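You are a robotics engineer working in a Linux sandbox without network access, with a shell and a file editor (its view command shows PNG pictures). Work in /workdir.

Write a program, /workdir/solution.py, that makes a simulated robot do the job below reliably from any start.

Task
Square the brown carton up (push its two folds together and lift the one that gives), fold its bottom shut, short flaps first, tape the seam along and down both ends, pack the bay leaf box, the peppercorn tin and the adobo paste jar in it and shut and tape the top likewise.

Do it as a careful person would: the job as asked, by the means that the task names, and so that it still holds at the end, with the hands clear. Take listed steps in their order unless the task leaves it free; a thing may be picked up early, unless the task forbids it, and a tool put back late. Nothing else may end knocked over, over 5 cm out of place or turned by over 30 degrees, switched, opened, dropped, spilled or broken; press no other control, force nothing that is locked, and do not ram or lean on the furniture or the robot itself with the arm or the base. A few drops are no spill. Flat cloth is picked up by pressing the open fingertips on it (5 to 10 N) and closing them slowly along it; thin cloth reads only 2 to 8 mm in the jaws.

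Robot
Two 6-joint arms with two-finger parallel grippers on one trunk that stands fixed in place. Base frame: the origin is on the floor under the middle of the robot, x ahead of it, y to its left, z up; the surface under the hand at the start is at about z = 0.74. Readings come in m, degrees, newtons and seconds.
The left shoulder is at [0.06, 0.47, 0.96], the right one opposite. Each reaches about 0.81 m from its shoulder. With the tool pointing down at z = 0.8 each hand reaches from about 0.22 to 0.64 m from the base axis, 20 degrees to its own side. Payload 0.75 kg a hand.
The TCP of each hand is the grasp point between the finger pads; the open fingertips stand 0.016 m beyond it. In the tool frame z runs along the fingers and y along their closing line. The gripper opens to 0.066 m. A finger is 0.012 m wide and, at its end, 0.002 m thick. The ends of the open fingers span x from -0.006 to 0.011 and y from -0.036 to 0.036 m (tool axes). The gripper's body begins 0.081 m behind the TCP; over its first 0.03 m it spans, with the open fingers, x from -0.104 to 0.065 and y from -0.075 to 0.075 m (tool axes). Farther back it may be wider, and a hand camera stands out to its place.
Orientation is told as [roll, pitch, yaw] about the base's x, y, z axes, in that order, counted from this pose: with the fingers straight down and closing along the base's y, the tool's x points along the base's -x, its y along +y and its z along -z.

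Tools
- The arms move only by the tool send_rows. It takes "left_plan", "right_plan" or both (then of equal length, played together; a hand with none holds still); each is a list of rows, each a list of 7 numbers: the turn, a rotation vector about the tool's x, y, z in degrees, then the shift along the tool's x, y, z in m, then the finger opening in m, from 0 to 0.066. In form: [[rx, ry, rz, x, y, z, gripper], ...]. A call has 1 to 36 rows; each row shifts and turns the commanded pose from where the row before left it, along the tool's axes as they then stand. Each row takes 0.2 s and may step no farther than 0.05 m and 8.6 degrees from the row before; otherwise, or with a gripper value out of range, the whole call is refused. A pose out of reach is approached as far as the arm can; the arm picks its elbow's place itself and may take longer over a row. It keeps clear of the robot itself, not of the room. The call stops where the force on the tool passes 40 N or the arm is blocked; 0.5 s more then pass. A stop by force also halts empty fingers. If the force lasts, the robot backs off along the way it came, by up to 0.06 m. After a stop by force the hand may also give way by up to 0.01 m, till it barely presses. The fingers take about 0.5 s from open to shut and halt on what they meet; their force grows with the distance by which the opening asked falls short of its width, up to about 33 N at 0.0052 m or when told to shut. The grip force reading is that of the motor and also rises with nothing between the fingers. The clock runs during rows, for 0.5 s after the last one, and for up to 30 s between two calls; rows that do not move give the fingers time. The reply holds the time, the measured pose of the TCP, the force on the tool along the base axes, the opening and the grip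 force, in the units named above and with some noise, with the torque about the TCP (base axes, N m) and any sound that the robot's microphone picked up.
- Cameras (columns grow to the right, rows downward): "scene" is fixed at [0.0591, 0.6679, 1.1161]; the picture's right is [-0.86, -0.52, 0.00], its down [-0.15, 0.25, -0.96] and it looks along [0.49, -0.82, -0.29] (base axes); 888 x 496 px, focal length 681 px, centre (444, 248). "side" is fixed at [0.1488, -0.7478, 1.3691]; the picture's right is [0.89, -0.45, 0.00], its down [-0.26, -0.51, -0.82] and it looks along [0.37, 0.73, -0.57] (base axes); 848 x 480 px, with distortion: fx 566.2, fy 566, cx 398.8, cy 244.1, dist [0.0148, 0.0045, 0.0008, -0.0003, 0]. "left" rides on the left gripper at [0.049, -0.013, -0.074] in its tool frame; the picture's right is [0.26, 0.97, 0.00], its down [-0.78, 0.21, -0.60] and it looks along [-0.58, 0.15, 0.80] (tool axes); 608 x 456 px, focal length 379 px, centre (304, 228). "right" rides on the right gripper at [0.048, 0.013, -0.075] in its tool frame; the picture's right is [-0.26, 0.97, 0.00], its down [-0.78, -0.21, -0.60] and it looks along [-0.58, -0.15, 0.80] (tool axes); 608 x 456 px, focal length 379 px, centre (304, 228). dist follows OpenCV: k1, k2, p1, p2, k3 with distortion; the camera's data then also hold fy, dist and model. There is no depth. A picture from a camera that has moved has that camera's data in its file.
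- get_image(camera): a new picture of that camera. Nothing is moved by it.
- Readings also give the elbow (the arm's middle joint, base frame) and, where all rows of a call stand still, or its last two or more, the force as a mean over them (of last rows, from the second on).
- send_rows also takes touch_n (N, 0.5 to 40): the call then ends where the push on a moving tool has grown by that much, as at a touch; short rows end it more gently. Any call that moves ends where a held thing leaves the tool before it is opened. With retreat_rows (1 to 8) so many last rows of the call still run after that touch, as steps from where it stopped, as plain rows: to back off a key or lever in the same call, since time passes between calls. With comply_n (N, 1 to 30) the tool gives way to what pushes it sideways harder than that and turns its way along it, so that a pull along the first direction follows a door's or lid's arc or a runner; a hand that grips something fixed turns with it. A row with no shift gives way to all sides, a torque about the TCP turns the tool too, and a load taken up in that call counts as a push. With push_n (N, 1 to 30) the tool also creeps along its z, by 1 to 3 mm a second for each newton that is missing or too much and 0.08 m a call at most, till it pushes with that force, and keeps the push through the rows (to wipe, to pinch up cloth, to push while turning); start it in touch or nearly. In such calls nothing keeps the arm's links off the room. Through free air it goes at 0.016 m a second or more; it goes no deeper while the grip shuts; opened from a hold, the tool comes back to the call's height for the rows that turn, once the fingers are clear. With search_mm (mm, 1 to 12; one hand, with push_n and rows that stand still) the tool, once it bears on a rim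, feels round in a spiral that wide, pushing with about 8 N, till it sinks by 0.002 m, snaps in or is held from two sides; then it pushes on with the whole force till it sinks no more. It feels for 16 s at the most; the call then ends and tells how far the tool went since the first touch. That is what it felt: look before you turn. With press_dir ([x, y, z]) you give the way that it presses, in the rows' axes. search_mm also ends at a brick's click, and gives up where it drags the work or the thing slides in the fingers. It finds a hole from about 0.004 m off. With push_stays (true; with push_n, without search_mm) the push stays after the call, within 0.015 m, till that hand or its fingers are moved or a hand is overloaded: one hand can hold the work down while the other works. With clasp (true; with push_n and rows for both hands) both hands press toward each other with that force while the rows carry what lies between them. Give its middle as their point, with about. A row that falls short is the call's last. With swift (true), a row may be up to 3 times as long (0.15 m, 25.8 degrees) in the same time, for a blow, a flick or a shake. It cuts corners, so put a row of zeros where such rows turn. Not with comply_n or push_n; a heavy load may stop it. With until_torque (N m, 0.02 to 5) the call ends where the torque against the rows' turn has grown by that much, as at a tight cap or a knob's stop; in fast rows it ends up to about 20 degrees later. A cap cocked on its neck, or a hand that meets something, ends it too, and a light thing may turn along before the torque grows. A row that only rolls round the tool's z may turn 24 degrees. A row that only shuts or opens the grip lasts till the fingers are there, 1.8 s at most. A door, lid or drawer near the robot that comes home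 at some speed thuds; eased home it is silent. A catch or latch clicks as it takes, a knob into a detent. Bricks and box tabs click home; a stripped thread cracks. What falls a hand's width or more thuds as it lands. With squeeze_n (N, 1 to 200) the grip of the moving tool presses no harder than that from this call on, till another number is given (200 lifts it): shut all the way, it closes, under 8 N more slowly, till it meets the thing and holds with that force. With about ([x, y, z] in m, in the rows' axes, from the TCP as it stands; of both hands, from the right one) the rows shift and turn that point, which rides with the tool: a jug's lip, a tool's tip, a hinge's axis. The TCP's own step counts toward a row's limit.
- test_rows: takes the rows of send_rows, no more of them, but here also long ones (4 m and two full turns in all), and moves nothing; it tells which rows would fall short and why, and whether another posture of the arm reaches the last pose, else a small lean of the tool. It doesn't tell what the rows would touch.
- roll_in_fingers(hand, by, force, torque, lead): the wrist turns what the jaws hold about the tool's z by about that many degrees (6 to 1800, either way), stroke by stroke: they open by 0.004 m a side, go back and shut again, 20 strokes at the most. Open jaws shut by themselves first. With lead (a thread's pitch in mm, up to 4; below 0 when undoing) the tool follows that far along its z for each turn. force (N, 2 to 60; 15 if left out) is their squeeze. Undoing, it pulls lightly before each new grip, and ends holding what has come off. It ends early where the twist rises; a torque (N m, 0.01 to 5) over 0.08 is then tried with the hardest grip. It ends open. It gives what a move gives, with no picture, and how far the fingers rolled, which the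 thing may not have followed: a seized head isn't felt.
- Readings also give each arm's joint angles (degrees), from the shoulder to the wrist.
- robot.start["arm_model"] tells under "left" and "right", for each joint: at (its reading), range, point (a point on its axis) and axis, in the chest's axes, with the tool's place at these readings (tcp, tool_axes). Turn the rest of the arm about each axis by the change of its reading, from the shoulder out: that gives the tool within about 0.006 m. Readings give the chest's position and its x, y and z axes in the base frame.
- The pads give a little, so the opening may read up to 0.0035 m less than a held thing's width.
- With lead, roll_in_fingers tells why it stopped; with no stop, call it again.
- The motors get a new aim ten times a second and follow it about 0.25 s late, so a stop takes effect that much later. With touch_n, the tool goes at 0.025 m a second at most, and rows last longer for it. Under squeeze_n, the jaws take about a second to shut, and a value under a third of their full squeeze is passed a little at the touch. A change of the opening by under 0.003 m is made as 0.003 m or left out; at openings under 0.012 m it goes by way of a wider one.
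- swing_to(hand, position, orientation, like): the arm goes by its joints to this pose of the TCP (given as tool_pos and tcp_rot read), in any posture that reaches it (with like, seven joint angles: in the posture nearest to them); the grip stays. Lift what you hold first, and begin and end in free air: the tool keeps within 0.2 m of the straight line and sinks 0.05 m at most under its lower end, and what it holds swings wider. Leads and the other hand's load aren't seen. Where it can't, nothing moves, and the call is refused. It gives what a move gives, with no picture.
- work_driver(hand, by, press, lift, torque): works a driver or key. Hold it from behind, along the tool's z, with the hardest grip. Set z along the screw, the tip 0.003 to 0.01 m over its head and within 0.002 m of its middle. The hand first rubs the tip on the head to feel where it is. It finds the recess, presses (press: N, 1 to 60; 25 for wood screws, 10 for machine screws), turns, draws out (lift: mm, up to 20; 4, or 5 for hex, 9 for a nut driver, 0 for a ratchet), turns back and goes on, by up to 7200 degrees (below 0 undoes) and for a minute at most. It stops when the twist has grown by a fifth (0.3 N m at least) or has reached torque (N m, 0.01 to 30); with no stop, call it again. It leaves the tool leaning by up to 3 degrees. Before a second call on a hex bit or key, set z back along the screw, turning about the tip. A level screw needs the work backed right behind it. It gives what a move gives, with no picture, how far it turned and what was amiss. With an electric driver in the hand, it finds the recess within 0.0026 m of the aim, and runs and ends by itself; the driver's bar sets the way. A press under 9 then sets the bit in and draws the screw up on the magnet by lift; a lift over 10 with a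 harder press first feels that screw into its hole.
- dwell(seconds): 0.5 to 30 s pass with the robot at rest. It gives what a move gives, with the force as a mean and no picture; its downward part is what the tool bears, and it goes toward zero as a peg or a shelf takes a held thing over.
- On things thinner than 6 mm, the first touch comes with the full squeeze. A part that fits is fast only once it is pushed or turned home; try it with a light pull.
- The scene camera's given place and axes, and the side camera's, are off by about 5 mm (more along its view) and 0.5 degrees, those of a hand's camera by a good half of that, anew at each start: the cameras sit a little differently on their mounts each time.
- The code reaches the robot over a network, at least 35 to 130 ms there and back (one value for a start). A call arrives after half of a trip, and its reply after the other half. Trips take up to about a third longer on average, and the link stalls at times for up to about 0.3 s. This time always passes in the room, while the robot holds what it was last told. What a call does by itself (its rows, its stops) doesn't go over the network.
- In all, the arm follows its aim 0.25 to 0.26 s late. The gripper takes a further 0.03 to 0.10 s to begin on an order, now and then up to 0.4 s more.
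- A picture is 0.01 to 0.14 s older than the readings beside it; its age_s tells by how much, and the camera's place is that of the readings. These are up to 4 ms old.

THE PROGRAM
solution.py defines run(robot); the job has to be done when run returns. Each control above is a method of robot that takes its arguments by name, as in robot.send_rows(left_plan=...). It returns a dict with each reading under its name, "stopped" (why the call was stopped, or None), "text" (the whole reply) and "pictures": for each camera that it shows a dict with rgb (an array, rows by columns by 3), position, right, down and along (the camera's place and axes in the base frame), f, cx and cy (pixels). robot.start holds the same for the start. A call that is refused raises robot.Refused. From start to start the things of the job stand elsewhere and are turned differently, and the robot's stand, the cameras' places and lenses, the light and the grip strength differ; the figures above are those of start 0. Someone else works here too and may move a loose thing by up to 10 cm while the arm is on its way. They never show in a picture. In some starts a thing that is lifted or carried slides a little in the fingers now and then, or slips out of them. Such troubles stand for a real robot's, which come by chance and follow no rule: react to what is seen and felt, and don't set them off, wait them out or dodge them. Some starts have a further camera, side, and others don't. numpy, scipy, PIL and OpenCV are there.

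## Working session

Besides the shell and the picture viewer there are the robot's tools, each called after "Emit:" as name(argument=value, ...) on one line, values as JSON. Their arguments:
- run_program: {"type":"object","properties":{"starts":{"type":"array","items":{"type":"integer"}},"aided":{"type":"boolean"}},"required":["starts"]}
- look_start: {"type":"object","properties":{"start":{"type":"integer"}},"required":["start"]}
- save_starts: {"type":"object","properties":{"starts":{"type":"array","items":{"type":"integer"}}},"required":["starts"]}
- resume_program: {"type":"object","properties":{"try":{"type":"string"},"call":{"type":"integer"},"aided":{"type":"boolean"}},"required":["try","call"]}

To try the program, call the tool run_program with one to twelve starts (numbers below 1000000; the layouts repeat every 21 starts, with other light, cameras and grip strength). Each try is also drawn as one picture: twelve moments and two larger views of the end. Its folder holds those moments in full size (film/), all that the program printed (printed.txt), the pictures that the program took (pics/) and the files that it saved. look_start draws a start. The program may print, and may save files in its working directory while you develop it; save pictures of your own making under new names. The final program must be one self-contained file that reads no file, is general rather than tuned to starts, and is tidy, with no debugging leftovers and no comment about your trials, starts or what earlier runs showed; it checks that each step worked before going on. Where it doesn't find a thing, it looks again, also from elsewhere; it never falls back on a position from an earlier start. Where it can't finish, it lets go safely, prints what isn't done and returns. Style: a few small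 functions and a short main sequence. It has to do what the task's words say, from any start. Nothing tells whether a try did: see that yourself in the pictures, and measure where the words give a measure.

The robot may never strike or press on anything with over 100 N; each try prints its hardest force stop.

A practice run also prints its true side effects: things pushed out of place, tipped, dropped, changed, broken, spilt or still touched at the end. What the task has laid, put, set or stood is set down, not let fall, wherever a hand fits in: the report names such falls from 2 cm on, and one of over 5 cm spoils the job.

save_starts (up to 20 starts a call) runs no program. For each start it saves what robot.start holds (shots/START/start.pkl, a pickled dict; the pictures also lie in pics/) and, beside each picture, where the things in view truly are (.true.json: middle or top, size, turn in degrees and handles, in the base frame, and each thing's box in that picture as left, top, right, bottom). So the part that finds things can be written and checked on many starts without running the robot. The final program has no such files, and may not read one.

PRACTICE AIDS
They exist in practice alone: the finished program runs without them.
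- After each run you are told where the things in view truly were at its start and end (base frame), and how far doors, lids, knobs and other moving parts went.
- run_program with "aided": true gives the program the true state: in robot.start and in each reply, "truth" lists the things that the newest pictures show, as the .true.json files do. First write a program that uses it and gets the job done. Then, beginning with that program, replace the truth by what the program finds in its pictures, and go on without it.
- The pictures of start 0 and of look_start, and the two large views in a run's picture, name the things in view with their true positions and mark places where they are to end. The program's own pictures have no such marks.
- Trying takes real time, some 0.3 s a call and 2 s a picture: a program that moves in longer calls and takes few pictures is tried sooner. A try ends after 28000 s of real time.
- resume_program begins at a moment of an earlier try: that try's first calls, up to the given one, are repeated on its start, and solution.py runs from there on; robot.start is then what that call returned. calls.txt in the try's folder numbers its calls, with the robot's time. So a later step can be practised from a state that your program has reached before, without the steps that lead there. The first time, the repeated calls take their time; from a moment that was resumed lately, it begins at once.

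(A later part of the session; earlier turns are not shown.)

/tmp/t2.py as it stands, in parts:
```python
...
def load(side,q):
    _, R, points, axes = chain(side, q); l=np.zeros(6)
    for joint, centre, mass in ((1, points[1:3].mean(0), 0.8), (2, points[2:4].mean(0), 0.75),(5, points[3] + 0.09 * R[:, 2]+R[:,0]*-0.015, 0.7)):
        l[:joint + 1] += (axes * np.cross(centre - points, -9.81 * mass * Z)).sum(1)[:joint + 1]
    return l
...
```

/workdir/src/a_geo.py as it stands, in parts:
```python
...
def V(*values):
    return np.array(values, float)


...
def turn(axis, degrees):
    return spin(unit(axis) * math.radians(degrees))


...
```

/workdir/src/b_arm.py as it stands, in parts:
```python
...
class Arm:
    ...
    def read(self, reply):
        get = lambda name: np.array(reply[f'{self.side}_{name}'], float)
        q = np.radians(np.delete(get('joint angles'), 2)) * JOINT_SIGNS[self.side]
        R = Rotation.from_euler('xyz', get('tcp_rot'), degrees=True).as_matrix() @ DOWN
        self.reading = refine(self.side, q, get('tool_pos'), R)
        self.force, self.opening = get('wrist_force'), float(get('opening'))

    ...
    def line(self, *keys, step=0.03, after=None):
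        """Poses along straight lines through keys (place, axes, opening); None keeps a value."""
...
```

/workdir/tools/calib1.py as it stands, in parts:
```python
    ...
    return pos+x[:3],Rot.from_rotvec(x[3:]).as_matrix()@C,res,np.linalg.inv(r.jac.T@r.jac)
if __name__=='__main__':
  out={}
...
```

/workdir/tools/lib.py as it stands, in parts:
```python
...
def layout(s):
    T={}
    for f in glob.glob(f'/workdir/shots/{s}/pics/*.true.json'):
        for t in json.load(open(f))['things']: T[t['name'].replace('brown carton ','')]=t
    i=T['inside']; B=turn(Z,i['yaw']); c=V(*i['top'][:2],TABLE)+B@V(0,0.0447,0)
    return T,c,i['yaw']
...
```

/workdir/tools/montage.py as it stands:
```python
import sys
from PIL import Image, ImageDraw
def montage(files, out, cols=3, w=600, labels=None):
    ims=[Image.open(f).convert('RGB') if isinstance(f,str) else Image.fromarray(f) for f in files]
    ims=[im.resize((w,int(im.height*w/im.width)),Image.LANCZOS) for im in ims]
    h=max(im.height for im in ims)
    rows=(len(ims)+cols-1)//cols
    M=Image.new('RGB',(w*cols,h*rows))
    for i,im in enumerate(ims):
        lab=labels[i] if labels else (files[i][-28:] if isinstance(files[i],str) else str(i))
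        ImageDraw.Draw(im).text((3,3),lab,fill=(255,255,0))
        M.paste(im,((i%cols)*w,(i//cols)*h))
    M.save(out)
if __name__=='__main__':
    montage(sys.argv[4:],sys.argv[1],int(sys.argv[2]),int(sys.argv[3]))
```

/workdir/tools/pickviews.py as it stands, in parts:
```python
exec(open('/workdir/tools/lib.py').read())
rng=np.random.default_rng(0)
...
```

```bash
cd /workdir && cat src/c_see.py src/d_survey.py dev/harness.py dev/e4.py mk.sh
```

```text
# ---------------------------------------------------------------- pictures

def mount(side):
    """Place and axes (right, down, along) of a hand camera in the tool's frame."""
    s = 1 if side == 'left' else -1
    return V(0.0484, -0.0126 * s, -0.0741), frame(V(-0.5775, 0.153 * s, 0.802), V(0.2565 * s, 0.9665, 0))


def camera_pose(side, q, errors):
    p, R = forward(side, q + errors[:6])
    place, axes = mount(side)
    return p + R @ (place + errors[6:9]), R @ spin(errors[9:]) @ axes


def looking(side, eye, spot, roll):
    """The tool's pose that puts its camera at eye, with spot in the free part of the picture."""
    place, axes = mount(side)
    along = unit(spot - eye)
    camera = frame(along, np.cross(turn(Z, roll) @ X, along)) @ rx(math.radians(-8))
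    R = camera @ axes.T
    return eye - R @ place, R


def finger_corners(opening):
    """Corners of the two fingers' hulls in the tool's frame."""
    half = opening / 2
    section = [(x, half + y, z) for z, xs, ys in ((0.016, (-0.002, 0.007), (0, 0.002)),
                                                  (-0.036, (-0.022, 0.033), (0.003, 0.024)),
                                                  (-0.06, (-0.022, 0.033), (0.005, 0.026)))
               for x in xs for y in ys]
    return [np.array(section) * V(1, s, 1) for s in (1, -1)]


def sample(image, pixels, outside=0):
    return map_coordinates(image, [pixels[..., 1], pixels[..., 0]], order=1, cval=outside)


class View:
    """A picture from a hand camera."""

    def __init__(self, arm, picture):
        self.arm = arm
        self.focal, self.centre = picture['f'], V(picture['cx'], picture['cy']) - 0.5
        place, axes = mount(arm.side)
        R = np.column_stack([picture['right'], picture['down'], picture['along']]) @ axes.T
        self.q = refine(arm.side, arm.reading, picture['position'] - R @ place, R)
        self.rgb = cv2.GaussianBlur(picture['rgb'].astype(np.float32), (0, 0), 0.7)
        self.hidden = np.ones(self.rgb.shape[:2], np.float32)
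        self.hidden[3:-3, 3:-3] = 0
        for corners in finger_corners(arm.opening):
            hull = cv2.convexHull(self.pixels(corners, (place, axes)).astype(np.int32))
            cv2.fillConvexPoly(self.hidden, hull, 1)
            cv2.polylines(self.hidden, [hull], True, 1, 34)

    @property
    def pose(self):
        return camera_pose(self.arm.side, self.q, self.arm.errors)

    def pixels(self, points, pose=None):
        place, axes = pose or self.pose
        seen = (points - place) @ axes
        return seen[..., :2] / np.maximum(seen[..., 2:], 0.005) * self.focal + self.centre

    def tint(self, blur=1.0):
        """Log ratios of red to green and of green to blue: colour whatever the brightness."""
        return -np.diff(np.log(cv2.GaussianBlur(self.rgb, (0, 0), blur) + 2), axis=2)

    def commonest(self, low, high):
        """The commonest tint within a range."""
        tints = self.tint(1.5)[(self.hidden == 0) & (self.rgb.mean(2) > 45)]
        bins = [np.arange(a, b, 0.01) for a, b in zip(low, high)]
        counts = cv2.GaussianBlur(np.histogram2d(*tints.T, bins)[0], (0, 0), 1.5, borderType=cv2.BORDER_CONSTANT)
        return V(*low) + 0.01 * (V(*np.unravel_index(counts.argmax(), counts.shape)) + 0.5)

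    def likeness(self, tint, spread):
        """From 0 to 1: how near each pixel comes to a tint."""
        return np.exp(-(((self.tint() - tint) / spread) ** 2).sum(2) / 2).astype(np.float32) * (self.rgb.max(2) > 22)

    def from_above(self, image, height, middle, size, cell):
        """image laid out on a level plane (rows along x, columns along y), zero where it is hidden."""
        steps = np.arange(-size, size + cell / 2, cell)
        grid = np.stack(np.broadcast_arrays(middle[0] + steps[:, None], middle[1] + steps, height), -1)
        return sample(image * (1 - self.hidden), self.pixels(grid)).astype(np.float32), grid


def best_match(plan, grid, shape, yaws):
    """Score, place and yaw at which shape (a function of two coordinates) best matches a plan view."""
    cell = grid[1, 0, 0] - grid[0, 0, 0]
    steps = np.arange(-round(0.26 / cell), round(0.26 / cell) + 1) * cell
    best = (-np.inf, None, None)
    for yaw in yaws:
        c, s = cosd(yaw), sind(yaw)
        kernel = shape(c * steps[:, None] + s * steps, c * steps - s * steps[:, None]).astype(np.float32)
        scores = cv2.filter2D(plan, -1, kernel, borderType=cv2.BORDER_CONSTANT) / np.abs(kernel).sum()
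        at = np.unravel_index(scores.argmax(), scores.shape)
        if scores[at] > best[0]:
            best = (scores[at], grid[at], yaw)
    return best


def find_edges(view, image, pixels, normals, reach, least):
    """Along each normal, the pixel where image drops most, and whether the drop is clear."""
    steps = np.arange(-reach, reach + 0.01, 0.25 if reach < 5 else 0.5)
    line = pixels[:, None] + normals[:, None] * steps[:, None]
    drop = sample(image, line - normals[:, None]) - sample(image, line + normals[:, None])
    drop[sample(view.hidden, line, 1) > 0] = 0
    at = drop.argmax(1)
    return line[np.arange(len(line)), at], (drop.max(1) > least) & (at > 0) & (at < len(steps) - 1)


# ---------------------------------------------------------------- the flat carton, and calibration on it

LONG, WIDE, HIGH, FLAP, BOARD = 0.22, 0.15, 0.101, 0.076, 0.0035
CARD_SPREAD = V(0.05, 0.07)


def flat_outline():
    """Points on the flat carton's upper edges, and the outward direction at each.

    The frame stands on the table under the middle of the front wall, x toward the right fold.
    """
    edges = [((-0.11, 0.046), (-0.11, -0.046)), ((0.26, -0.046), (0.26, 0.046))]
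    for left, right, end in ((-0.107, 0.037, 0.123), (0.043, 0.257, 0.127)):
        corners = [(right, 0.052), (right, end), (left, end), (left, 0.052)]
        for a, b in zip(corners, corners[1:]):
            edges += [(a, b), ((b[0], -b[1]), (a[0], -a[1]))]
    points, outward = [], []
    for a, b in np.array(edges):
        n = int(np.linalg.norm(b - a) / 0.006)
        for t in (np.arange(n) + 0.5) / n:
            x, y = a + (b - a) * t
            points.append((x, y, min(0.0125, 0.0081 + 0.035 * (x + 0.11))))
            outward.append(unit(np.cross(np.r_[b - a, 0], Z)))
    return np.array(points), np.array(outward)


def spot_flat(view):
    """Rough place and yaw of the flat carton in a picture, or None."""
    card = view.likeness(view.commonest((0.17, 0.3), (0.5, 0.62)), CARD_SPREAD)
    plan, grid = view.from_above(2 * card - 1, TABLE + 0.01, V(0.45, -0.15), 0.5, 0.005)
    inside = lambda u, v, rim: (np.abs(u) < 0.185 + rim) & (np.abs(v) < 0.125 + rim)
    score, middle, yaw = best_match(plan, grid, lambda u, v: 2 * inside(u, v, 0) - 1 * inside(u, v, 0.03),
                                    np.arange(-180, 0, 3))
    return (V(*middle[:2], TABLE) - 0.075 * turn(Z, yaw) @ X, yaw) if score > 0.25 else None


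def locate_camera(view):
    """The camera's pose in the flat carton's frame and the covariance of that, or None."""
    rough = spot_flat(view)
    if rough is None:
        return None
    B, (place, axes) = turn(Z, rough[1]), view.pose
    pose = lambda x: (B.T @ (place - rough[0]) + x[:3], spin(x[3:]) @ B.T @ axes)
    points, outward = flat_outline()
    slot = (np.abs(points[:, 0] - 0.04) < 0.004) & (np.abs(outward[:, 0]) > 0.5)
    warmth, x = view.rgb[..., 0] - view.rgb[..., 2], np.zeros(6)
    for reach in (28, 15, 8, 4, 2.5, 2.5):
        pixels = view.pixels(points, pose(x))
        along = view.pixels(points + 0.001 * np.cross(Z, outward), pose(x)) - pixels
        normals = along[:, ::-1] * V(-1, 1) / np.linalg.norm(along, axis=1)[:, None]
        found, clear = find_edges(view, warmth, pixels, normals, reach, 8)
        clear &= ~slot | (reach < 10)
        miss = lambda x: ((view.pixels(points[clear], pose(x)) - found[clear]) * normals[clear]).sum(1)
        fit = least_squares(lambda x: np.r_[miss(x), x[:3] / 0.02, x[3:] / 0.06], x,
                            loss='cauchy', f_scale=max(0.5, reach / 6))
        x = fit.x
    return (*pose(x), np.linalg.inv(fit.jac.T @ fit.jac)) if (np.abs(miss(x)) < 0.8).sum() > 70 else None


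ERROR_SIZES = np.r_[np.radians([1.5, 0.5, 0.5, 3, 2, 3]), [0.003] * 3, np.radians([0.3] * 3)]


def adjust(sightings, origin, yaw):
    """Errors of both arms and the carton's pose that explain all sightings, and each one's misfit."""
    weights = [np.linalg.cholesky(np.linalg.inv(0.5 * spread + np.diag([4e-4] * 3 + [1.2e-3] * 3) ** 2)).T
               for _, (_, _, spread) in sightings]

    def unpack(x):
        errors = {'left': x[:12] * ERROR_SIZES, 'right': x[12:24] * ERROR_SIZES}
        return errors, origin + V(x[24], x[25], 0) * 0.05, yaw + 10 * x[26]

    def misfits(x):
        errors, place, heading = unpack(x)
        B = rz(math.radians(heading))
        for (view, (eye, axes, _)), weight in zip(sightings, weights):
            p, R = camera_pose(view.arm.side, view.q, errors[view.arm.side])
            yield weight @ np.r_[B.T @ (p - place) - eye, rotvec(B.T @ R @ axes.T)]

    x = least_squares(lambda x: np.concatenate([*misfits(x), x]), np.zeros(27), loss='soft_l1', f_scale=2).x
    return *unpack(x), np.array([np.linalg.norm(m) for m in misfits(x)])


PARKED = {'left': V(0.33, 0.42, 1.08), 'right': V(0.33, -0.56, 1.08)}
CALIBRATION_VIEWS = {
    'right': [((0.40, -0.06, 1.05), 160), ((0.24, -0.19, 1.07), 40), ((0.26, -0.03, 1.05), -70),
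              ((0.30, -0.54, 1.03), -40), ((0.34, -0.52, 1.02), -140)],
    'left': [((0.22, 0.06, 1.08), 50), ((0.45, 0.07, 1.02), 60), ((0.27, 0.02, 1.04), -70),
             ((0.36, -0.07, 1.05), 180), ((0.48, 0.22, 1.03), -100)]}
EASY_WRIST = V(0, 0, 1.5, 0, 1.5, 0)


def park(arm):
    return arm.swing(PARKED[arm.side], DOWN, OPEN, EASY_WRIST)


def view_from(rig, arm, eye, spot, roll=0):
    rig.move(**{arm.side: arm.swing(*looking(arm.side, V(*eye), spot, roll), OPEN, EASY_WRIST)})
    return rig.look(arm)


def calibrate(rig):
    """Finds the flat carton, and from several views of it the errors of both arms."""
    rig.move(left=park(rig.left))
    for spot in (V(0.42, -0.24, TABLE), V(0.42, -0.05, TABLE), V(0.42, -0.42, TABLE)):
        rough = spot_flat(view_from(rig, rig.right, (0.3, spot[1], 1.17), spot, 90))
        if rough:
            break
    else:
        raise Trouble('the flat carton was not found')
    middle = rough[0] + 0.07 * turn(Z, rough[1]) @ X
    sightings = []
    for arm in (rig.right, rig.left):
        for eye, roll in CALIBRATION_VIEWS[arm.side]:
            view = view_from(rig, arm, eye, middle, roll)
            sightings.append((view, locate_camera(view)))
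        rig.move(**{arm.side: park(arm)})
    errors, origin, yaw, misfits = adjust([s for s in sightings if s[1]], *rough)
    for arm in (rig.left, rig.right):
        arm.errors = errors[arm.side]
    return origin, yaw, misfits


import os, pickle, time, traceback
np.set_printoptions(precision=4, suppress=True, linewidth=170)
START = int(os.getcwd().split('start')[-1].split('_')[0])
LOG = open('log.txt', 'w')
def say(*a):
    print(*a, file=LOG, flush=True)
class Spy:
    def __init__(s, robot, first=0):
        s.robot = robot; s.start = robot.start; s.Refused = robot.Refused; s.n = first; s.log = []; s.truth = {}; s.rig = None; s.rep = robot.start; s.note('start', {}, robot.start)
    def note(s, name, kw, rep):
        for t in rep.get('truth', []): s.truth[t['name'].replace('brown carton ', '')] = dict(t, call=s.n)
        if 'left_tool_pos' in rep: s.rep = rep
        arms = {a.side: pickle.loads(pickle.dumps(a.__dict__)) for a in (s.rig.left, s.rig.right)} if s.rig else None
        s.log.append(dict(call=s.n, name=name, kw={k: v for k, v in kw.items() if 'plan' not in k}, arms=arms,
                          rep={k: ({c: {a: b for a, b in p.items() if a != 'rgb'} for c, p in v.items()} if k == 'pictures' else v) for k, v in rep.items()}))
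        if name not in ('start', 'get_image'):
            for line in rep['text'].split('\n'):
                if line.strip() and not line.startswith(('t:', 'left_', 'right_', 'chest', 'left joints', 'right joints', 'truth')): say('    call', s.n, line[:230])
    def __getattr__(s, name):
        def call(**kw):
            rep = getattr(s.robot, name)(**kw); s.n += 1; s.note(name, kw, rep); return rep
        return call
def pics(*cams):
    for c in cams:
        if c != 'side' or 'side' in SIDE: SPY.get_image(camera=c)
    say('    pics', SPY.n, cams)
def show(tag='', gun=False):
    T = SPY.truth; g = lambda n: T.get(n, {}).get('now'); c = T.get('brown carton', {}); r = SPY.rig
    f = lambda v: '/'.join('-' if x is None else f'{x:.0f}' for x in v)
    out = [f"[{SPY.n}] {tag} t={SPY.rep['t']:.0f}"] + [f"{a.side[0]}:e{f((a.at[0] - a.goal[0]) * 1000)} F{f(a.force)} o{a.opening * 1000:.0f}" for a in (r.left, r.right)]
    out += ['wall', g('left wall'), 'bot', f([g(n + ' bottom flap') for n in ('left', 'right', 'front', 'back')]), 'top', f([g(n + ' top flap') for n in ('left', 'right', 'front', 'back')]), c.get('centre'), c.get('yaw'), c.get('tilt')]
    if gun and 'red tape gun' in T:
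        t = T['red tape gun']; p, R = r.right.at
        a, b = R.T @ (V(*t['centre']) - p), R.T @ (V(*t['handles'][0]) - p) if 'handles' in t else V(0, 0, 0)
        out += ['| gun', t['centre'], t['yaw'], t['tilt'], 'in hand', f(a * 1000), f(b * 1000), 'old' if t['call'] != SPY.n else '', 'M', SPY.rep['right_moment']]
    say(*out)
def checkpoint(name, **state):
    r = SPY.rig
    r.move(left=[(*r.left.goal, r.left.grip)]) if SPY.log[-1]['name'] == 'get_image' else None
    pickle.dump(dict(call=SPY.n, arms={a.side: a.__dict__ for a in (r.left, r.right)}, truth=SPY.truth, side=SIDE, state=state), open(f'ck_{name}.pkl', 'wb'))
    say('CHECKPOINT', name, SPY.n)
def run(robot):
    global SPY, SIDE
    ck = pickle.load(open(f'/workdir/runs/{RESUME[0]}/ck_{RESUME[1]}.pkl', 'rb')) if RESUME else None
    SPY = Spy(robot, ck['call'] if ck else 0); rig = SPY.rig = Rig(SPY); SIDE = ck['side'] if ck else list(robot.start['pictures'])
    if ck:
        SPY.truth = {**ck['truth'], **SPY.truth}
        for a in (rig.left, rig.right): a.__dict__.update(ck['arms'][a.side])
    try: main(rig, rig.left, rig.right, **(ck['state'] if ck else {}))
    except Exception: say(traceback.format_exc()); print(traceback.format_exc()[-300:])
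    finally: pickle.dump(SPY.log, open('log.pkl', 'wb'))
RESUME = None
ROLLER = V(0.136, -0.056, 0); BLADE = V(0.125, -0.030, 0)
def main(rig, L, R):
    o, yaw, m = calibrate(rig); B = turn(Z, yaw)
    say('calib', o, yaw, m.round(1), *[np.degrees(a.errors[:6]).round(1) for a in (L, R)], SPY.truth.get('brown carton'))
    rig.move(left=L.swing(*looking('left', V(0.36, 0.2, 1.15), V(0.46, 0.15, TABLE), 90), OPEN, EASY_WRIST), right=R.swing(*looking('right', V(0.38, -0.55, 1.15), V(0.43, -0.55, TABLE), 0), OPEN, EASY_WRIST))
    pics('left', 'right')
    for k in ('red tape gun', 'leaflet', 'pink tray'): say(SPY.truth.get(k))
    checkpoint('cal', o=o, yaw=yaw)
    if START in SQ: square(rig, L, R, o, B, *SQ[START])
    elif START in GUN: gun(rig, L, R, o, B, *GUN[START])
SQ = {5: ('edge', 25, 22, 0.04), 10: ('edge', 25, 5, 0.04), 31: ('edge', 8, 5, 0.04), 16: ('edge', 35, 22, 0.025), 18: ('edge', 35, 22, 0.055), 26: ('edge', 25, 22, 0.015), 6: ('inner', 25, 20, 0.04)}
def square(rig, L, R, o, B, kind, tl, tr, over):
    u, v = B[:, 0], B[:, 1]; W = lambda a, b, z: o + B @ V(a, b, z)
    RL = frame(u * sind(tl) - Z * cosd(tl), -u); RR = frame(-u * sind(tr) - Z * cosd(tr), u); tl_, tr_ = V(-0.002, 0, 0.016), V(-0.002, 0, 0.016); g = 0
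    if kind == 'inner': RR = frame(-u * sind(tr) - Z * cosd(tr), -v); s = np.sign(RR[:, 1] @ u); tr_ = V(0.0025, s * 0.033, 0.016); g = OPEN
    l = lambda a, z: (W(a, 0, z) - RL @ tl_, RL, 0); r = lambda a, z: (W(a, 0, z) - RR @ tr_, RR, g)
    rig.move(left=L.swing(*l(-0.122, 0.07), EASY_WRIST), right=R.swing(*r(0.272, 0.09), EASY_WRIST)); show('above')
    rig.move(left=L.line(l(-0.122, 0.02), step=0.02), right=R.line(r(0.272, 0.025), step=0.02)); rig.settle(L, R); show('settled')
    rig.move(left=L.line(l(-0.122, 0.0), step=0.007), right=R.line(r(0.272, 0.002), step=0.007)); pics('side', 'scene'); show('down')
    for d in np.arange(0, over + 0.001, over / 4):
        if rig.move(left=L.line(l(-0.11 + d, 0), step=0.005), right=R.line(r(0.26 - d, 0.002), step=0.005)): break
        show(f'in {d:.3f}')
    pics('side')
    for th in (4, 7, 11, 16, 22, 30, 40, 50, 60, 70, 80, 90, 97):
        wall = SPY.truth['left wall']['now']; d = over if wall < 8 else 0.008
        if th > 22 and wall < 8: break
        if rig.move(left=L.line(l(-0.11 + d, 0), step=0.008), right=R.line(r(0.11 + 0.15 * cosd(th) - d, 0.15 * sind(th) * (1 - th / 900) - 0.003), step=0.008)): break
        show(f'arc {th}')
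        if th in (16, 60): pics('side')
    pics('side', 'scene')
    rig.move(left=L.line((L.at[0] - u * 0.01,), (L.at[0] - u * 0.03 + Z * 0.1,), step=0.015), right=R.line((R.at[0] + u * 0.04,), (R.at[0] + u * 0.06 + Z * 0.05,), step=0.015)); show('released')
    SPY.dwell(seconds=3); pics('side', 'scene'); show('later')
    checkpoint('sq', o=o, B=B)
GUN = {27: (-0.048, 0, 1, -125, 0.004, True), 8: (-0.048, 0, 1, -105, 0.008, False), 20: (-0.05, 40, 1, -125, 0.006, True), 52: (-0.07, 55, 1, -100, 0.006, True), 48: (-0.048, 0, 1, -110, 0.012, True)}
def gun(rig, L, R, o, B, gx, lean, flip, phi, press, hold):
    t = SPY.truth['red tape gun']; c = SPY.truth['brown carton']; W = lambda a, b, z: o + B @ V(a, b, z)
    G = turn(Z, t['yaw']); g0 = V(*t['handles'][0]) + (W(0.26, 0, 0) - V(*c['centre'][:2], TABLE) - turn(Z, c['yaw']) @ V(0.26, 0, 0)) - G @ V(-0.093, -0.02, 0)
    Rg = frame(X * sind(lean) - Z * cosd(lean), -X * flip); pg = V(gx, -0.02, 0)
    hand = lambda p, Q, pt=V(0, 0, 0): (p + Q @ (pg - pt), Q @ Rg)
    rig.move(left=park(L), right=R.swing(*hand(g0 + Z * 0.08, G), 0.045, EASY_WRIST)); rig.move(right=R.line(hand(g0 + Z * 0.04, G))); rig.settle(R); show('over', 1)
    rig.move(right=R.line(hand(g0, G), step=0.012)); rig.settle(R, within=0.002); pics('right'); show('at', 1)
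    rig.move(right=R.line((None, None, 0), (None,), (None,), (None,))); show('shut', 1); say(SPY.rep['right_gripper_force'])
    rig.move(right=R.line(hand(g0 + Z * 0.12, G), step=0.012)); pics('side', 'scene', 'right'); show('lifted', 1); SPY.dwell(seconds=2); show('dwelt', 1)
    rig.move(right=R.line(hand(g0 + Z * 0.2, G)))
    s = turn(Z, 185 if lean < 30 else 205) @ X
    def Q(phi): x = s * cosd(phi) + Z * sind(phi); return frame(np.cross(Z, s), x)
    a = W(0.17, -0.03, 0.0125 + 0.012) - s * 0.07
    RL = frame(unit(W(-0.03, 0, 0.22) - SHOULDER['left']) * 1.3 - Z, B[:, 0])
    rig.move(left=L.swing(W(-0.03, 0, 0.06), RL, OPEN, EASY_WRIST) if hold else L.swing(*looking('left', W(-0.1, -0.05, 0.22), W(0.17, 0, 0.04), 90), OPEN, EASY_WRIST),
             right=R.swing(*hand(a + Z * 0.1, Q(phi), ROLLER)))
    rig.move(right=R.line(hand(a + Z * 0.06, Q(phi), ROLLER)))
    rig.settle(R); pics('side', 'scene', 'left', 'right'); show('upright', 1)
    if hold: rig.move(left=L.line((W(-0.03, 0, 0.012),), step=0.012))
    checkpoint('up', o=o, B=B)
    for z in (0.02, 0.01, 0.004, 0, -press):
        rig.move(right=R.line(hand(a + Z * z, Q(phi), ROLLER), step=0.008)); show(f'press {z}', 1)
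    pics('side', 'left')
    for d in (0.02, 0.05, 0.09, 0.13):
        rig.move(right=R.line(hand(a + s * d - Z * press, Q(phi), ROLLER), step=0.008)); show(f'drag {d}', 1)
    pics('side', 'scene', 'left')
    checkpoint('dragged', o=o, B=B)
    e = a + s * 0.13
    if START in (27, 20):
        rig.move(right=R.line(hand(e + Z * 0.04 + s * 0.02, Q(phi), ROLLER), step=0.008)); show('raised', 1); pics('side', 'left'); e = e + Z * 0.04 + s * 0.02
    for f in (-90, -70, -55, -42, -30, -20):
        if f < phi: continue
        if inverse('right', *hand(e + Z * 0.06, Q(f), ROLLER)) is None or inverse('right', *hand(e, Q(f), ROLLER)) is None: break
        last = f
        lift = max(0, -(Q(f) @ (BLADE - ROLLER))[2] - 0.012)
        rig.move(right=R.line(hand(e + Z * (lift - press), Q(f), ROLLER), step=0.012)); show(f'tilt {f}', 1)
        if f in (-55, -30): pics('side', 'left')
    rig.move(right=R.line(hand(e + Z * 0.06 + s * 0.03, Q(last), ROLLER), step=0.01)); show('away', 1); pics('side', 'scene', 'left', 'right')
#!/bin/sh
cd /workdir; cat src/[a-x]_*.py dev/harness.py dev/$1.py > solution.py; python3 -c "import ast;ast.parse(open('solution.py').read())"
```

View /workdir/start0/pics/000_scene.png

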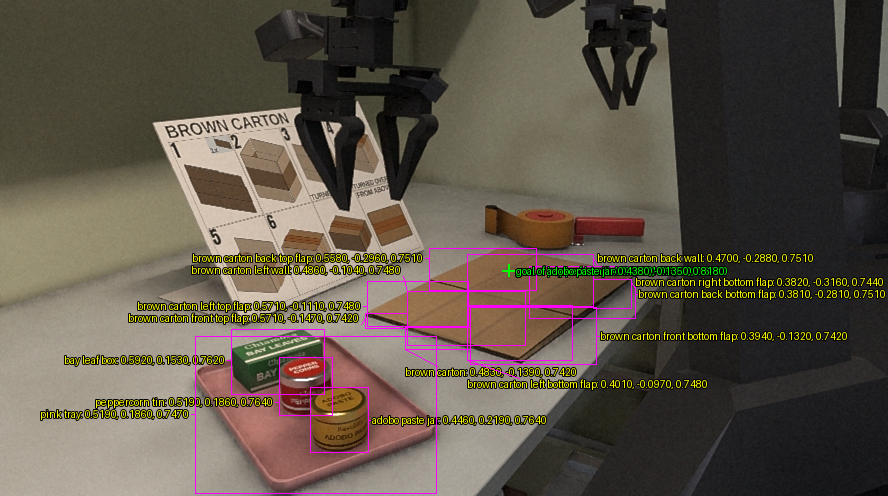

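View /workdir/start0/pics/000_side.png

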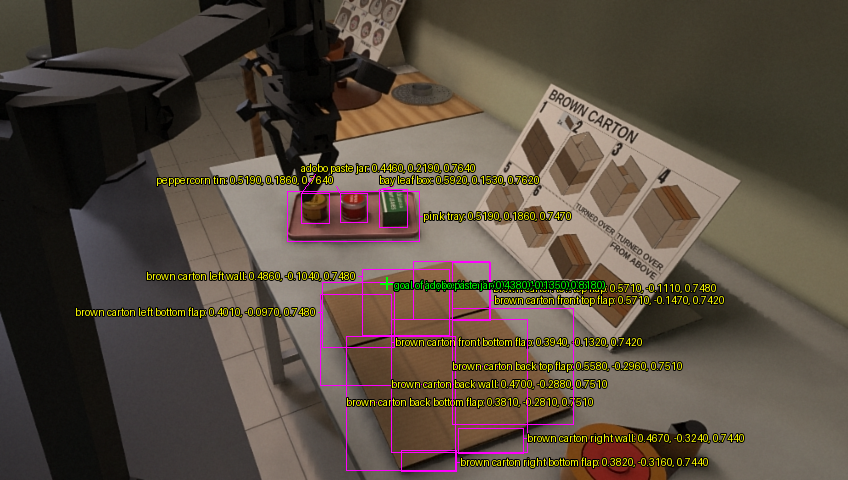

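```bash
cd /workdir && ls view runs/008_start10 runs/008_start10/pics shots | head -120; cat tools/lib.py tools/dry.py; cat runs/008_start10/log.txt
```

```text
runs/008_start10:
calls.txt
ck_cal.pkl
ck_sq.pkl
film
film.png
log.pkl
log.txt
pics
printed.txt
solution.py

runs/008_start10/pics:
000_left.json
000_left.png
000_right.json
000_right.png
000_scene.json
000_scene.png
000_side.json
000_side.png
004_right.json
004_right.png
006_right.json
006_right.png
009_right.json
009_right.png
011_right.json
011_right.png
014_right.json
014_right.png
016_right.json
016_right.png
020_left.json
020_left.png
023_left.json
023_left.png
026_left.json
026_left.png
028_left.json
028_left.png
031_left.json
031_left.png
035_left.json
035_left.png
036_right.json
036_right.png
046_side.json
046_side.png
047_scene.json
047_scene.png
054_side.json
054_side.png
059_side.json
059_side.png
062_side.json
062_side.png
063_scene.json
063_scene.png
067_side.json
067_side.png
068_scene.json
068_scene.png

shots:
0
1
10
11
12
13
14
15
16
17
18
19
2
20
21
27
3
4
48
5
6
7
8
9

view:
a.png
b.png
rect_004_start10.png
rect_004_start18.png
rect_004_start6.png
import sys, pickle, json, glob, time
sys.path.insert(0,'/workdir/tools')
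for _f in sorted(glob.glob('/workdir/src/[a-x]_*.py')): exec(compile(open(_f).read(),_f,'exec'))
np.set_printoptions(precision=4, suppress=True, linewidth=170)
from montage import montage
def layout(s):
    T={}
    for f in glob.glob(f'/workdir/shots/{s}/pics/*.true.json'):
        for t in json.load(open(f))['things']: T[t['name'].replace('brown carton ','')]=t
    i=T['inside']; B=turn(Z,i['yaw']); c=V(*i['top'][:2],TABLE)+B@V(0,0.0447,0)
    return T,c,i['yaw']
def rectify(view,o,ea,eb,ra,rb,res,grid=0.01,gamma=0.7):
    a=np.arange(ra[0],ra[1],res); b=np.arange(rb[1],rb[0],-res); A,B=np.meshgrid(a,b)
    u=view.pixels(o+A[...,None]*ea+B[...,None]*eb).astype(np.float32)
    im=cv2.remap(view.rgb,u[...,0],u[...,1],cv2.INTER_CUBIC); im=(255*(np.clip(im,0,255)/255.)**gamma).astype(np.uint8)
    if grid:
        ov=im.copy()
        for k in range(int(np.ceil(ra[0]/grid)),int(ra[1]/grid)+1):
            x=int(round((k*grid-ra[0])/res)); cv2.line(ov,(x,0),(x,len(b)),(0,255,255) if k%5==0 else (0,90,255),1)
        for k in range(int(np.ceil(rb[0]/grid)),int(rb[1]/grid)+1):
            y=int(round((rb[1]-k*grid)/res)); cv2.line(ov,(0,y),(len(a),y),(0,255,255) if k%5==0 else (0,90,255),1)
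        im=cv2.addWeighted(im,0.7,ov,0.3,0)
        for k in range(int(np.ceil(ra[0]/grid/5)),int(ra[1]/grid/5)+1): cv2.putText(im,str(int(round(k*5000*grid))),(int((k*5*grid-ra[0])/res),12),0,0.45,(255,255,0))
        for k in range(int(np.ceil(rb[0]/grid/5)),int(rb[1]/grid/5)+1): cv2.putText(im,str(int(round(k*5000*grid))),(0,int((rb[1]-k*5*grid)/res)),0,0.45,(255,255,0))
    return im
def loadpic(f):
    p=json.load(open(f.replace('.png','.json'))); p={k:np.array(v) if isinstance(v,list) else v for k,v in p.items()}; p['rgb']=cv2.imread(f)[...,::-1].copy(); return p
class FakeArm:
    def __init__(s,side,pic,errors,opening=OPEN,near=None):
        s.side=side; s.errors=errors; s.opening=opening; place,axes=mount(side)
        R=np.column_stack([pic['right'],pic['down'],pic['along']])@axes.T; U,_,W=np.linalg.svd(R); R=U@W
        s.reading=near if near is not None else inverse(side,pic['position']-R@place,R)
# kinematic dry run of solution.py with a fake robot: catches errors and unreachable poses
import sys,os,pickle,json,glob,types
import numpy as np
start=int(sys.argv[1]); os.makedirs(f'/tmp/dry_start{start}',exist_ok=True); os.chdir(f'/tmp/dry_start{start}')
G={}; exec(compile(open('/workdir/solution.py').read(),'solution.py','exec'),G); globals().update({k:v for k,v in G.items() if k[0]!='_'})
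T={}
for f in glob.glob(f'/workdir/shots/{start%21}/pics/*.true.json'):
    for t in json.load(open(f))['things']: T[t['name']]=t
try: T.update(json.load(open(f'/workdir/layouts/{start%21}.json')))
except Exception: pass
i=T['brown carton inside']; c=V(*i['top'][:2],TABLE)+turn(Z,i['yaw'])@V(0,0.0447,0)
T.setdefault('brown carton',dict(name='brown carton',centre=list(c),yaw=i['yaw']))
g=c+turn(Z,i['yaw'])@V(.26,0,0)-Y*.14; T.setdefault('red tape gun',dict(name='red tape gun',centre=[g[0],g[1],.769],yaw=0,tilt=0,handles=[[g[0]-.093,g[1]-.02,.769]]))
T['brown carton left wall']['now']=50
class Fake:
    Refused=Exception
    def __init__(s): s.start=pickle.load(open(f'/workdir/shots/{start%21}/start.pkl','rb')); s.start['truth']=list(T.values()); s.t=0
    def rep(s):
        r=dict(s.start,stopped=None,text='',t=s.t,pictures={})
        for a in (G['SPY'].rig.left,G['SPY'].rig.right):
            p,R=forward(a.side,a.target); h=a.side
            r[h+'_tool_pos']=p; r[h+'_tcp_rot']=Rotation.from_matrix(R@DOWN).as_euler('xyz',degrees=True); r[h+'_joint angles']=np.insert(np.degrees(a.target*JOINT_SIGNS[h]),2,0); r[h+'_opening']=a.grip
        return r
    def send_rows(s,**kw): s.t+=0.5+0.2*len(kw.get('left_plan') or kw['right_plan']); return s.rep()
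    def dwell(s,seconds): return s.rep()
    def get_image(s,camera): return dict(pictures={camera:s.start['pictures'][camera]},text='',stopped=None)
def cal(rig):
    rig.move(left=park(rig.left)); view_from(rig, rig.right, (0.3, -.24, 1.17), V(.42,-.24,TABLE), 90)
    for arm in (rig.right, rig.left):
        for eye, roll in CALIBRATION_VIEWS[arm.side]: view_from(rig, arm, eye, c+0.07*turn(Z,i['yaw'])@X, roll)
        rig.move(**{arm.side: park(arm)})
    return c,i['yaw'],np.zeros(1)
G['calibrate']=cal
G['run'](Fake()); print(start,open('log.txt').read().strip().split('\n')[-1][:150], G['SPY'].rep['t'])
calib [ 0.4228 -0.0345  0.74  ] -90.19962416984748 [ 2.6  5.2 11.5  2.1  1.9  1.9  2.1  1.4  3.2  4.5] [ 1.6 -0.5  0.6 -2.5  1.8  0.6] [-0.4 -0.2  0.4  2.4 -1.7  0.7] {'name': 'brown carton', 'centre': [0.423, -0.038, 0.742], 'size': [0.22, 0.101, 0.004], 'yaw': -91.0, 'tilt': 0, 'foot_top_z': [0.74, 0.743], 'call': 25}
    pics 28 ('left', 'right')
{'name': 'red tape gun', 'centre': [0.456, -0.462, 0.769], 'size': [0.307, 0.125, 0.058], 'yaw': -9.0, 'tilt': 0, 'foot_top_z': [0.74, 0.798], 'handles': [[0.361, -0.464, 0.769]], 'call': 28}
None
{'name': 'pink tray', 'centre': [0.565, 0.275, 0.747], 'size': [0.17, 0.26, 0.014], 'yaw': -170.0, 'tilt': 0, 'foot_top_z': [0.74, 0.754], 'call': 28}
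CHECKPOINT cal 29
[30] above t=68 l:e-2/0/-1 F-7/5/3 o0 r:e0/1/1 F2/1/4 o0 wall 2.0 bot 0/-0/0/0 top 0/-0/0/0 [0.423, -0.038, 0.742] -91.0 0
[34] settled t=71 l:e1/-0/-0 F-3/3/3 o0 r:e-1/-0/-2 F3/2/-2 o0 wall 2.0 bot 0/-0/0/0 top 0/-0/0/0 [0.423, -0.038, 0.742] -91.0 0
    pics 37 ('side', 'scene')
[37] down t=73 l:e3/-0/5 F-4/6/9 o0 r:e1/-1/3 F-1/-1/4 o0 wall 2.0 bot 0/-0/0/0 top 0/-0/0/0 [0.423, -0.038, 0.742] -91.0 0
[38] in 0.000 t=74 l:e8/4/5 F-9/10/8 o0 r:e3/-1/4 F-8/-3/3 o0 wall 2.0 bot 0/-0/0/0 top 0/-0/0/0 [0.423, -0.038, 0.742] -91.0 0
[39] in 0.010 t=75 l:e13/10/5 F-10/14/9 o0 r:e4/-10/4 F-10/-8/4 o0 wall 2.0 bot 0/-0/0/0 top 0/-0/0/0 [0.427, -0.037, 0.742] -92.0 0
[40] in 0.020 t=76 l:e20/18/5 F-9/16/10 o0 r:e6/-21/4 F-11/-14/7 o0 wall 2.0 bot 0/-0/0/0 top 0/-0/0/0 [0.429, -0.038, 0.742] -92.0 0
[41] in 0.030 t=77 l:e27/27/4 F-11/22/14 o0 r:e9/-31/4 F-14/-20/14 o0 wall 2.0 bot 0/-0/0/0 top 0/-0/0/0 [0.435, -0.038, 0.742] -92.0 0
[42] in 0.040 t=78 l:e36/37/5 F-11/25/14 o0 r:e13/-41/4 F-16/-24/16 o0 wall 2.0 bot 0/-0/0/0 top 0/-0/0/0 [0.442, -0.039, 0.742] -93.0 0
    pics 43 ('side',)
[44] arc 4 t=79 l:e36/37/5 F-9/25/14 o0 r:e14/-42/-1 F-2/-19/-4 o0 wall 2.1 bot 0/-0/0/0 top 0/-0/0/0 [0.443, -0.039, 0.743] -93.0 0
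[45] arc 7 t=80 l:e36/36/5 F-9/24/13 o0 r:e14/-42/-3 F-1/-17/-9 o0 wall 2.2 bot 0/-0/0/0 top 0/-0/0/0 [0.443, -0.039, 0.744] -93.0 1
[46] arc 11 t=81 l:e36/36/5 F-8/23/14 o0 r:e14/-43/-2 F-2/-18/-7 o0 wall 8.6 bot 0/-0/0/0 top 0/-0/0/0 [0.443, -0.039, 0.742] -93.0 0
[47] arc 16 t=82 l:e6/-0/5 F8/-8/-3 o0 r:e3/-2/4 F9/5/-5 o0 wall 2.0 bot 0/-0/0/0 top 0/-0/0/0 [0.424, -0.046, 0.742] -91.0 0
    pics 48 ('side',)
[49] arc 22 t=84 l:e5/-0/5 F-7/8/4 o0 r:e2/-1/7 F-9/-5/1 o0 wall 2.0 bot 0/-0/0/0 top 0/0/0/0 [0.426, -0.078, 0.742] -92.0 0
    pics 51 ('side', 'scene')
[52] released t=86 l:e3/2/-1 F5/-4/-5 o0 r:e0/-3/3 F-2/-1/-6 o0 wall 2.0 bot 0/-0/0/0 top 0/0/0/0 [0.426, -0.078, 0.742] -92.0 0
    pics 55 ('side', 'scene')
[55] later t=90 l:e3/2/-1 F5/-4/-5 o0 r:e0/-3/3 F-2/-1/-6 o0 wall 2.0 bot 0/-0/0/0 top 0/0/0/0 [0.426, -0.078, 0.742] -92.0 0
CHECKPOINT sq 56
```

```bash
cd /workdir && cat > tools/plotlay.py <<'E'
exec(open('/workdir/tools/lib.py').read())
def things(s):
    T,c,yaw=layout(s)
    for f in glob.glob('/workdir/runs/*/log.pkl'):
        if int(f.split('start')[1].split('/')[0].split('_')[0])%21==s:
            try: L=pickle.load(open(f,'rb'))
            except Exception: continue
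            if isinstance(L,list) and L and isinstance(L[0],dict) and 'rep' in L[0]:
                for e in L[:30]:
                    for t in e['rep'].get('truth',[]): T.setdefault(t['name'].replace('brown carton ',''),t)
    return T,c,yaw
if __name__=='__main__':
  ims=[]
  for s in range(21):
    T,c,yaw=things(s); im=np.full((215,400,3),255,np.uint8); k=300
    P=lambda p:(int(200-(p[1]+0.1)*k),int(215-(p[0]-0.1)*k))
    def box(c,yaw,a,b,col):
        B=turn(Z,yaw); cv2.polylines(im,[np.array([P(V(*c[:2],0)+B@V(i*a/2,j*b/2,0)) for i,j in((1,1),(1,-1),(-1,-1),(-1,1))])],True,col,1)
    for x in (.2,.3,.4,.5,.6,.7): cv2.line(im,P((x,1)),P((x,-1)),(225,225,225))
    for y in np.arange(-.7,.6,.1): cv2.line(im,P((0,y)),P((1,y)),(225,225,225) if abs(y)>.01 else (120,120,120))
    box(c+turn(Z,yaw)@V(.075,0,0),yaw,.37,.254,(0,90,160)); box(c,yaw,.22,.101,(0,90,160))
    for n,t in T.items():
        if 'centre' in t and 'size' in t and not n.endswith(('flap','wall','carton','inside')):
            box(t['centre'],t['yaw'],*t['size'][:2],(0,0,255) if 'gun' in n else (200,0,200) if 'tray' in n else (0,0,0))
    for y in (.47,-.47): cv2.circle(im,P((.06,y)),int(.59*k),(0,180,0))
    cv2.putText(im,str(s),(3,15),0,.55,(0,0,0)); cv2.rectangle(im,(0,0),(399,214),(0,0,0)); ims.append(im)
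    print(s,[n for n in T if not n.endswith(('flap','wall','carton','inside')) and n not in('bay leaf box','peppercorn tin','adobo paste jar','pink tray','leaflet','red tape gun')], [n for n in ('pink tray','leaflet','red tape gun') if n not in T])
  ims+= [ims[0]*0+255]*3
  cv2.imwrite('/workdir/view/a.png',np.vstack([np.hstack(ims[i:i+4]) for i in range(0,24,4)]))
E
python3 tools/plotlay.py
```

```text
0 [] ['leaflet', 'red tape gun']
1 [] ['pink tray', 'leaflet', 'red tape gun']
2 [] ['leaflet', 'red tape gun']
3 [] ['leaflet', 'red tape gun']
4 [] ['leaflet', 'red tape gun']
5 [] []
6 [] []
7 [] ['leaflet', 'red tape gun']
8 [] []
9 [] ['leaflet', 'red tape gun']
10 [] []
11 [] ['leaflet', 'red tape gun']
12 [] ['pink tray', 'leaflet', 'red tape gun']
13 [] ['pink tray', 'leaflet', 'red tape gun']
14 [] ['leaflet']
15 [] ['leaflet', 'red tape gun']
16 [] []
17 [] []
18 [] []
19 [] ['pink tray']
20 [] []
```

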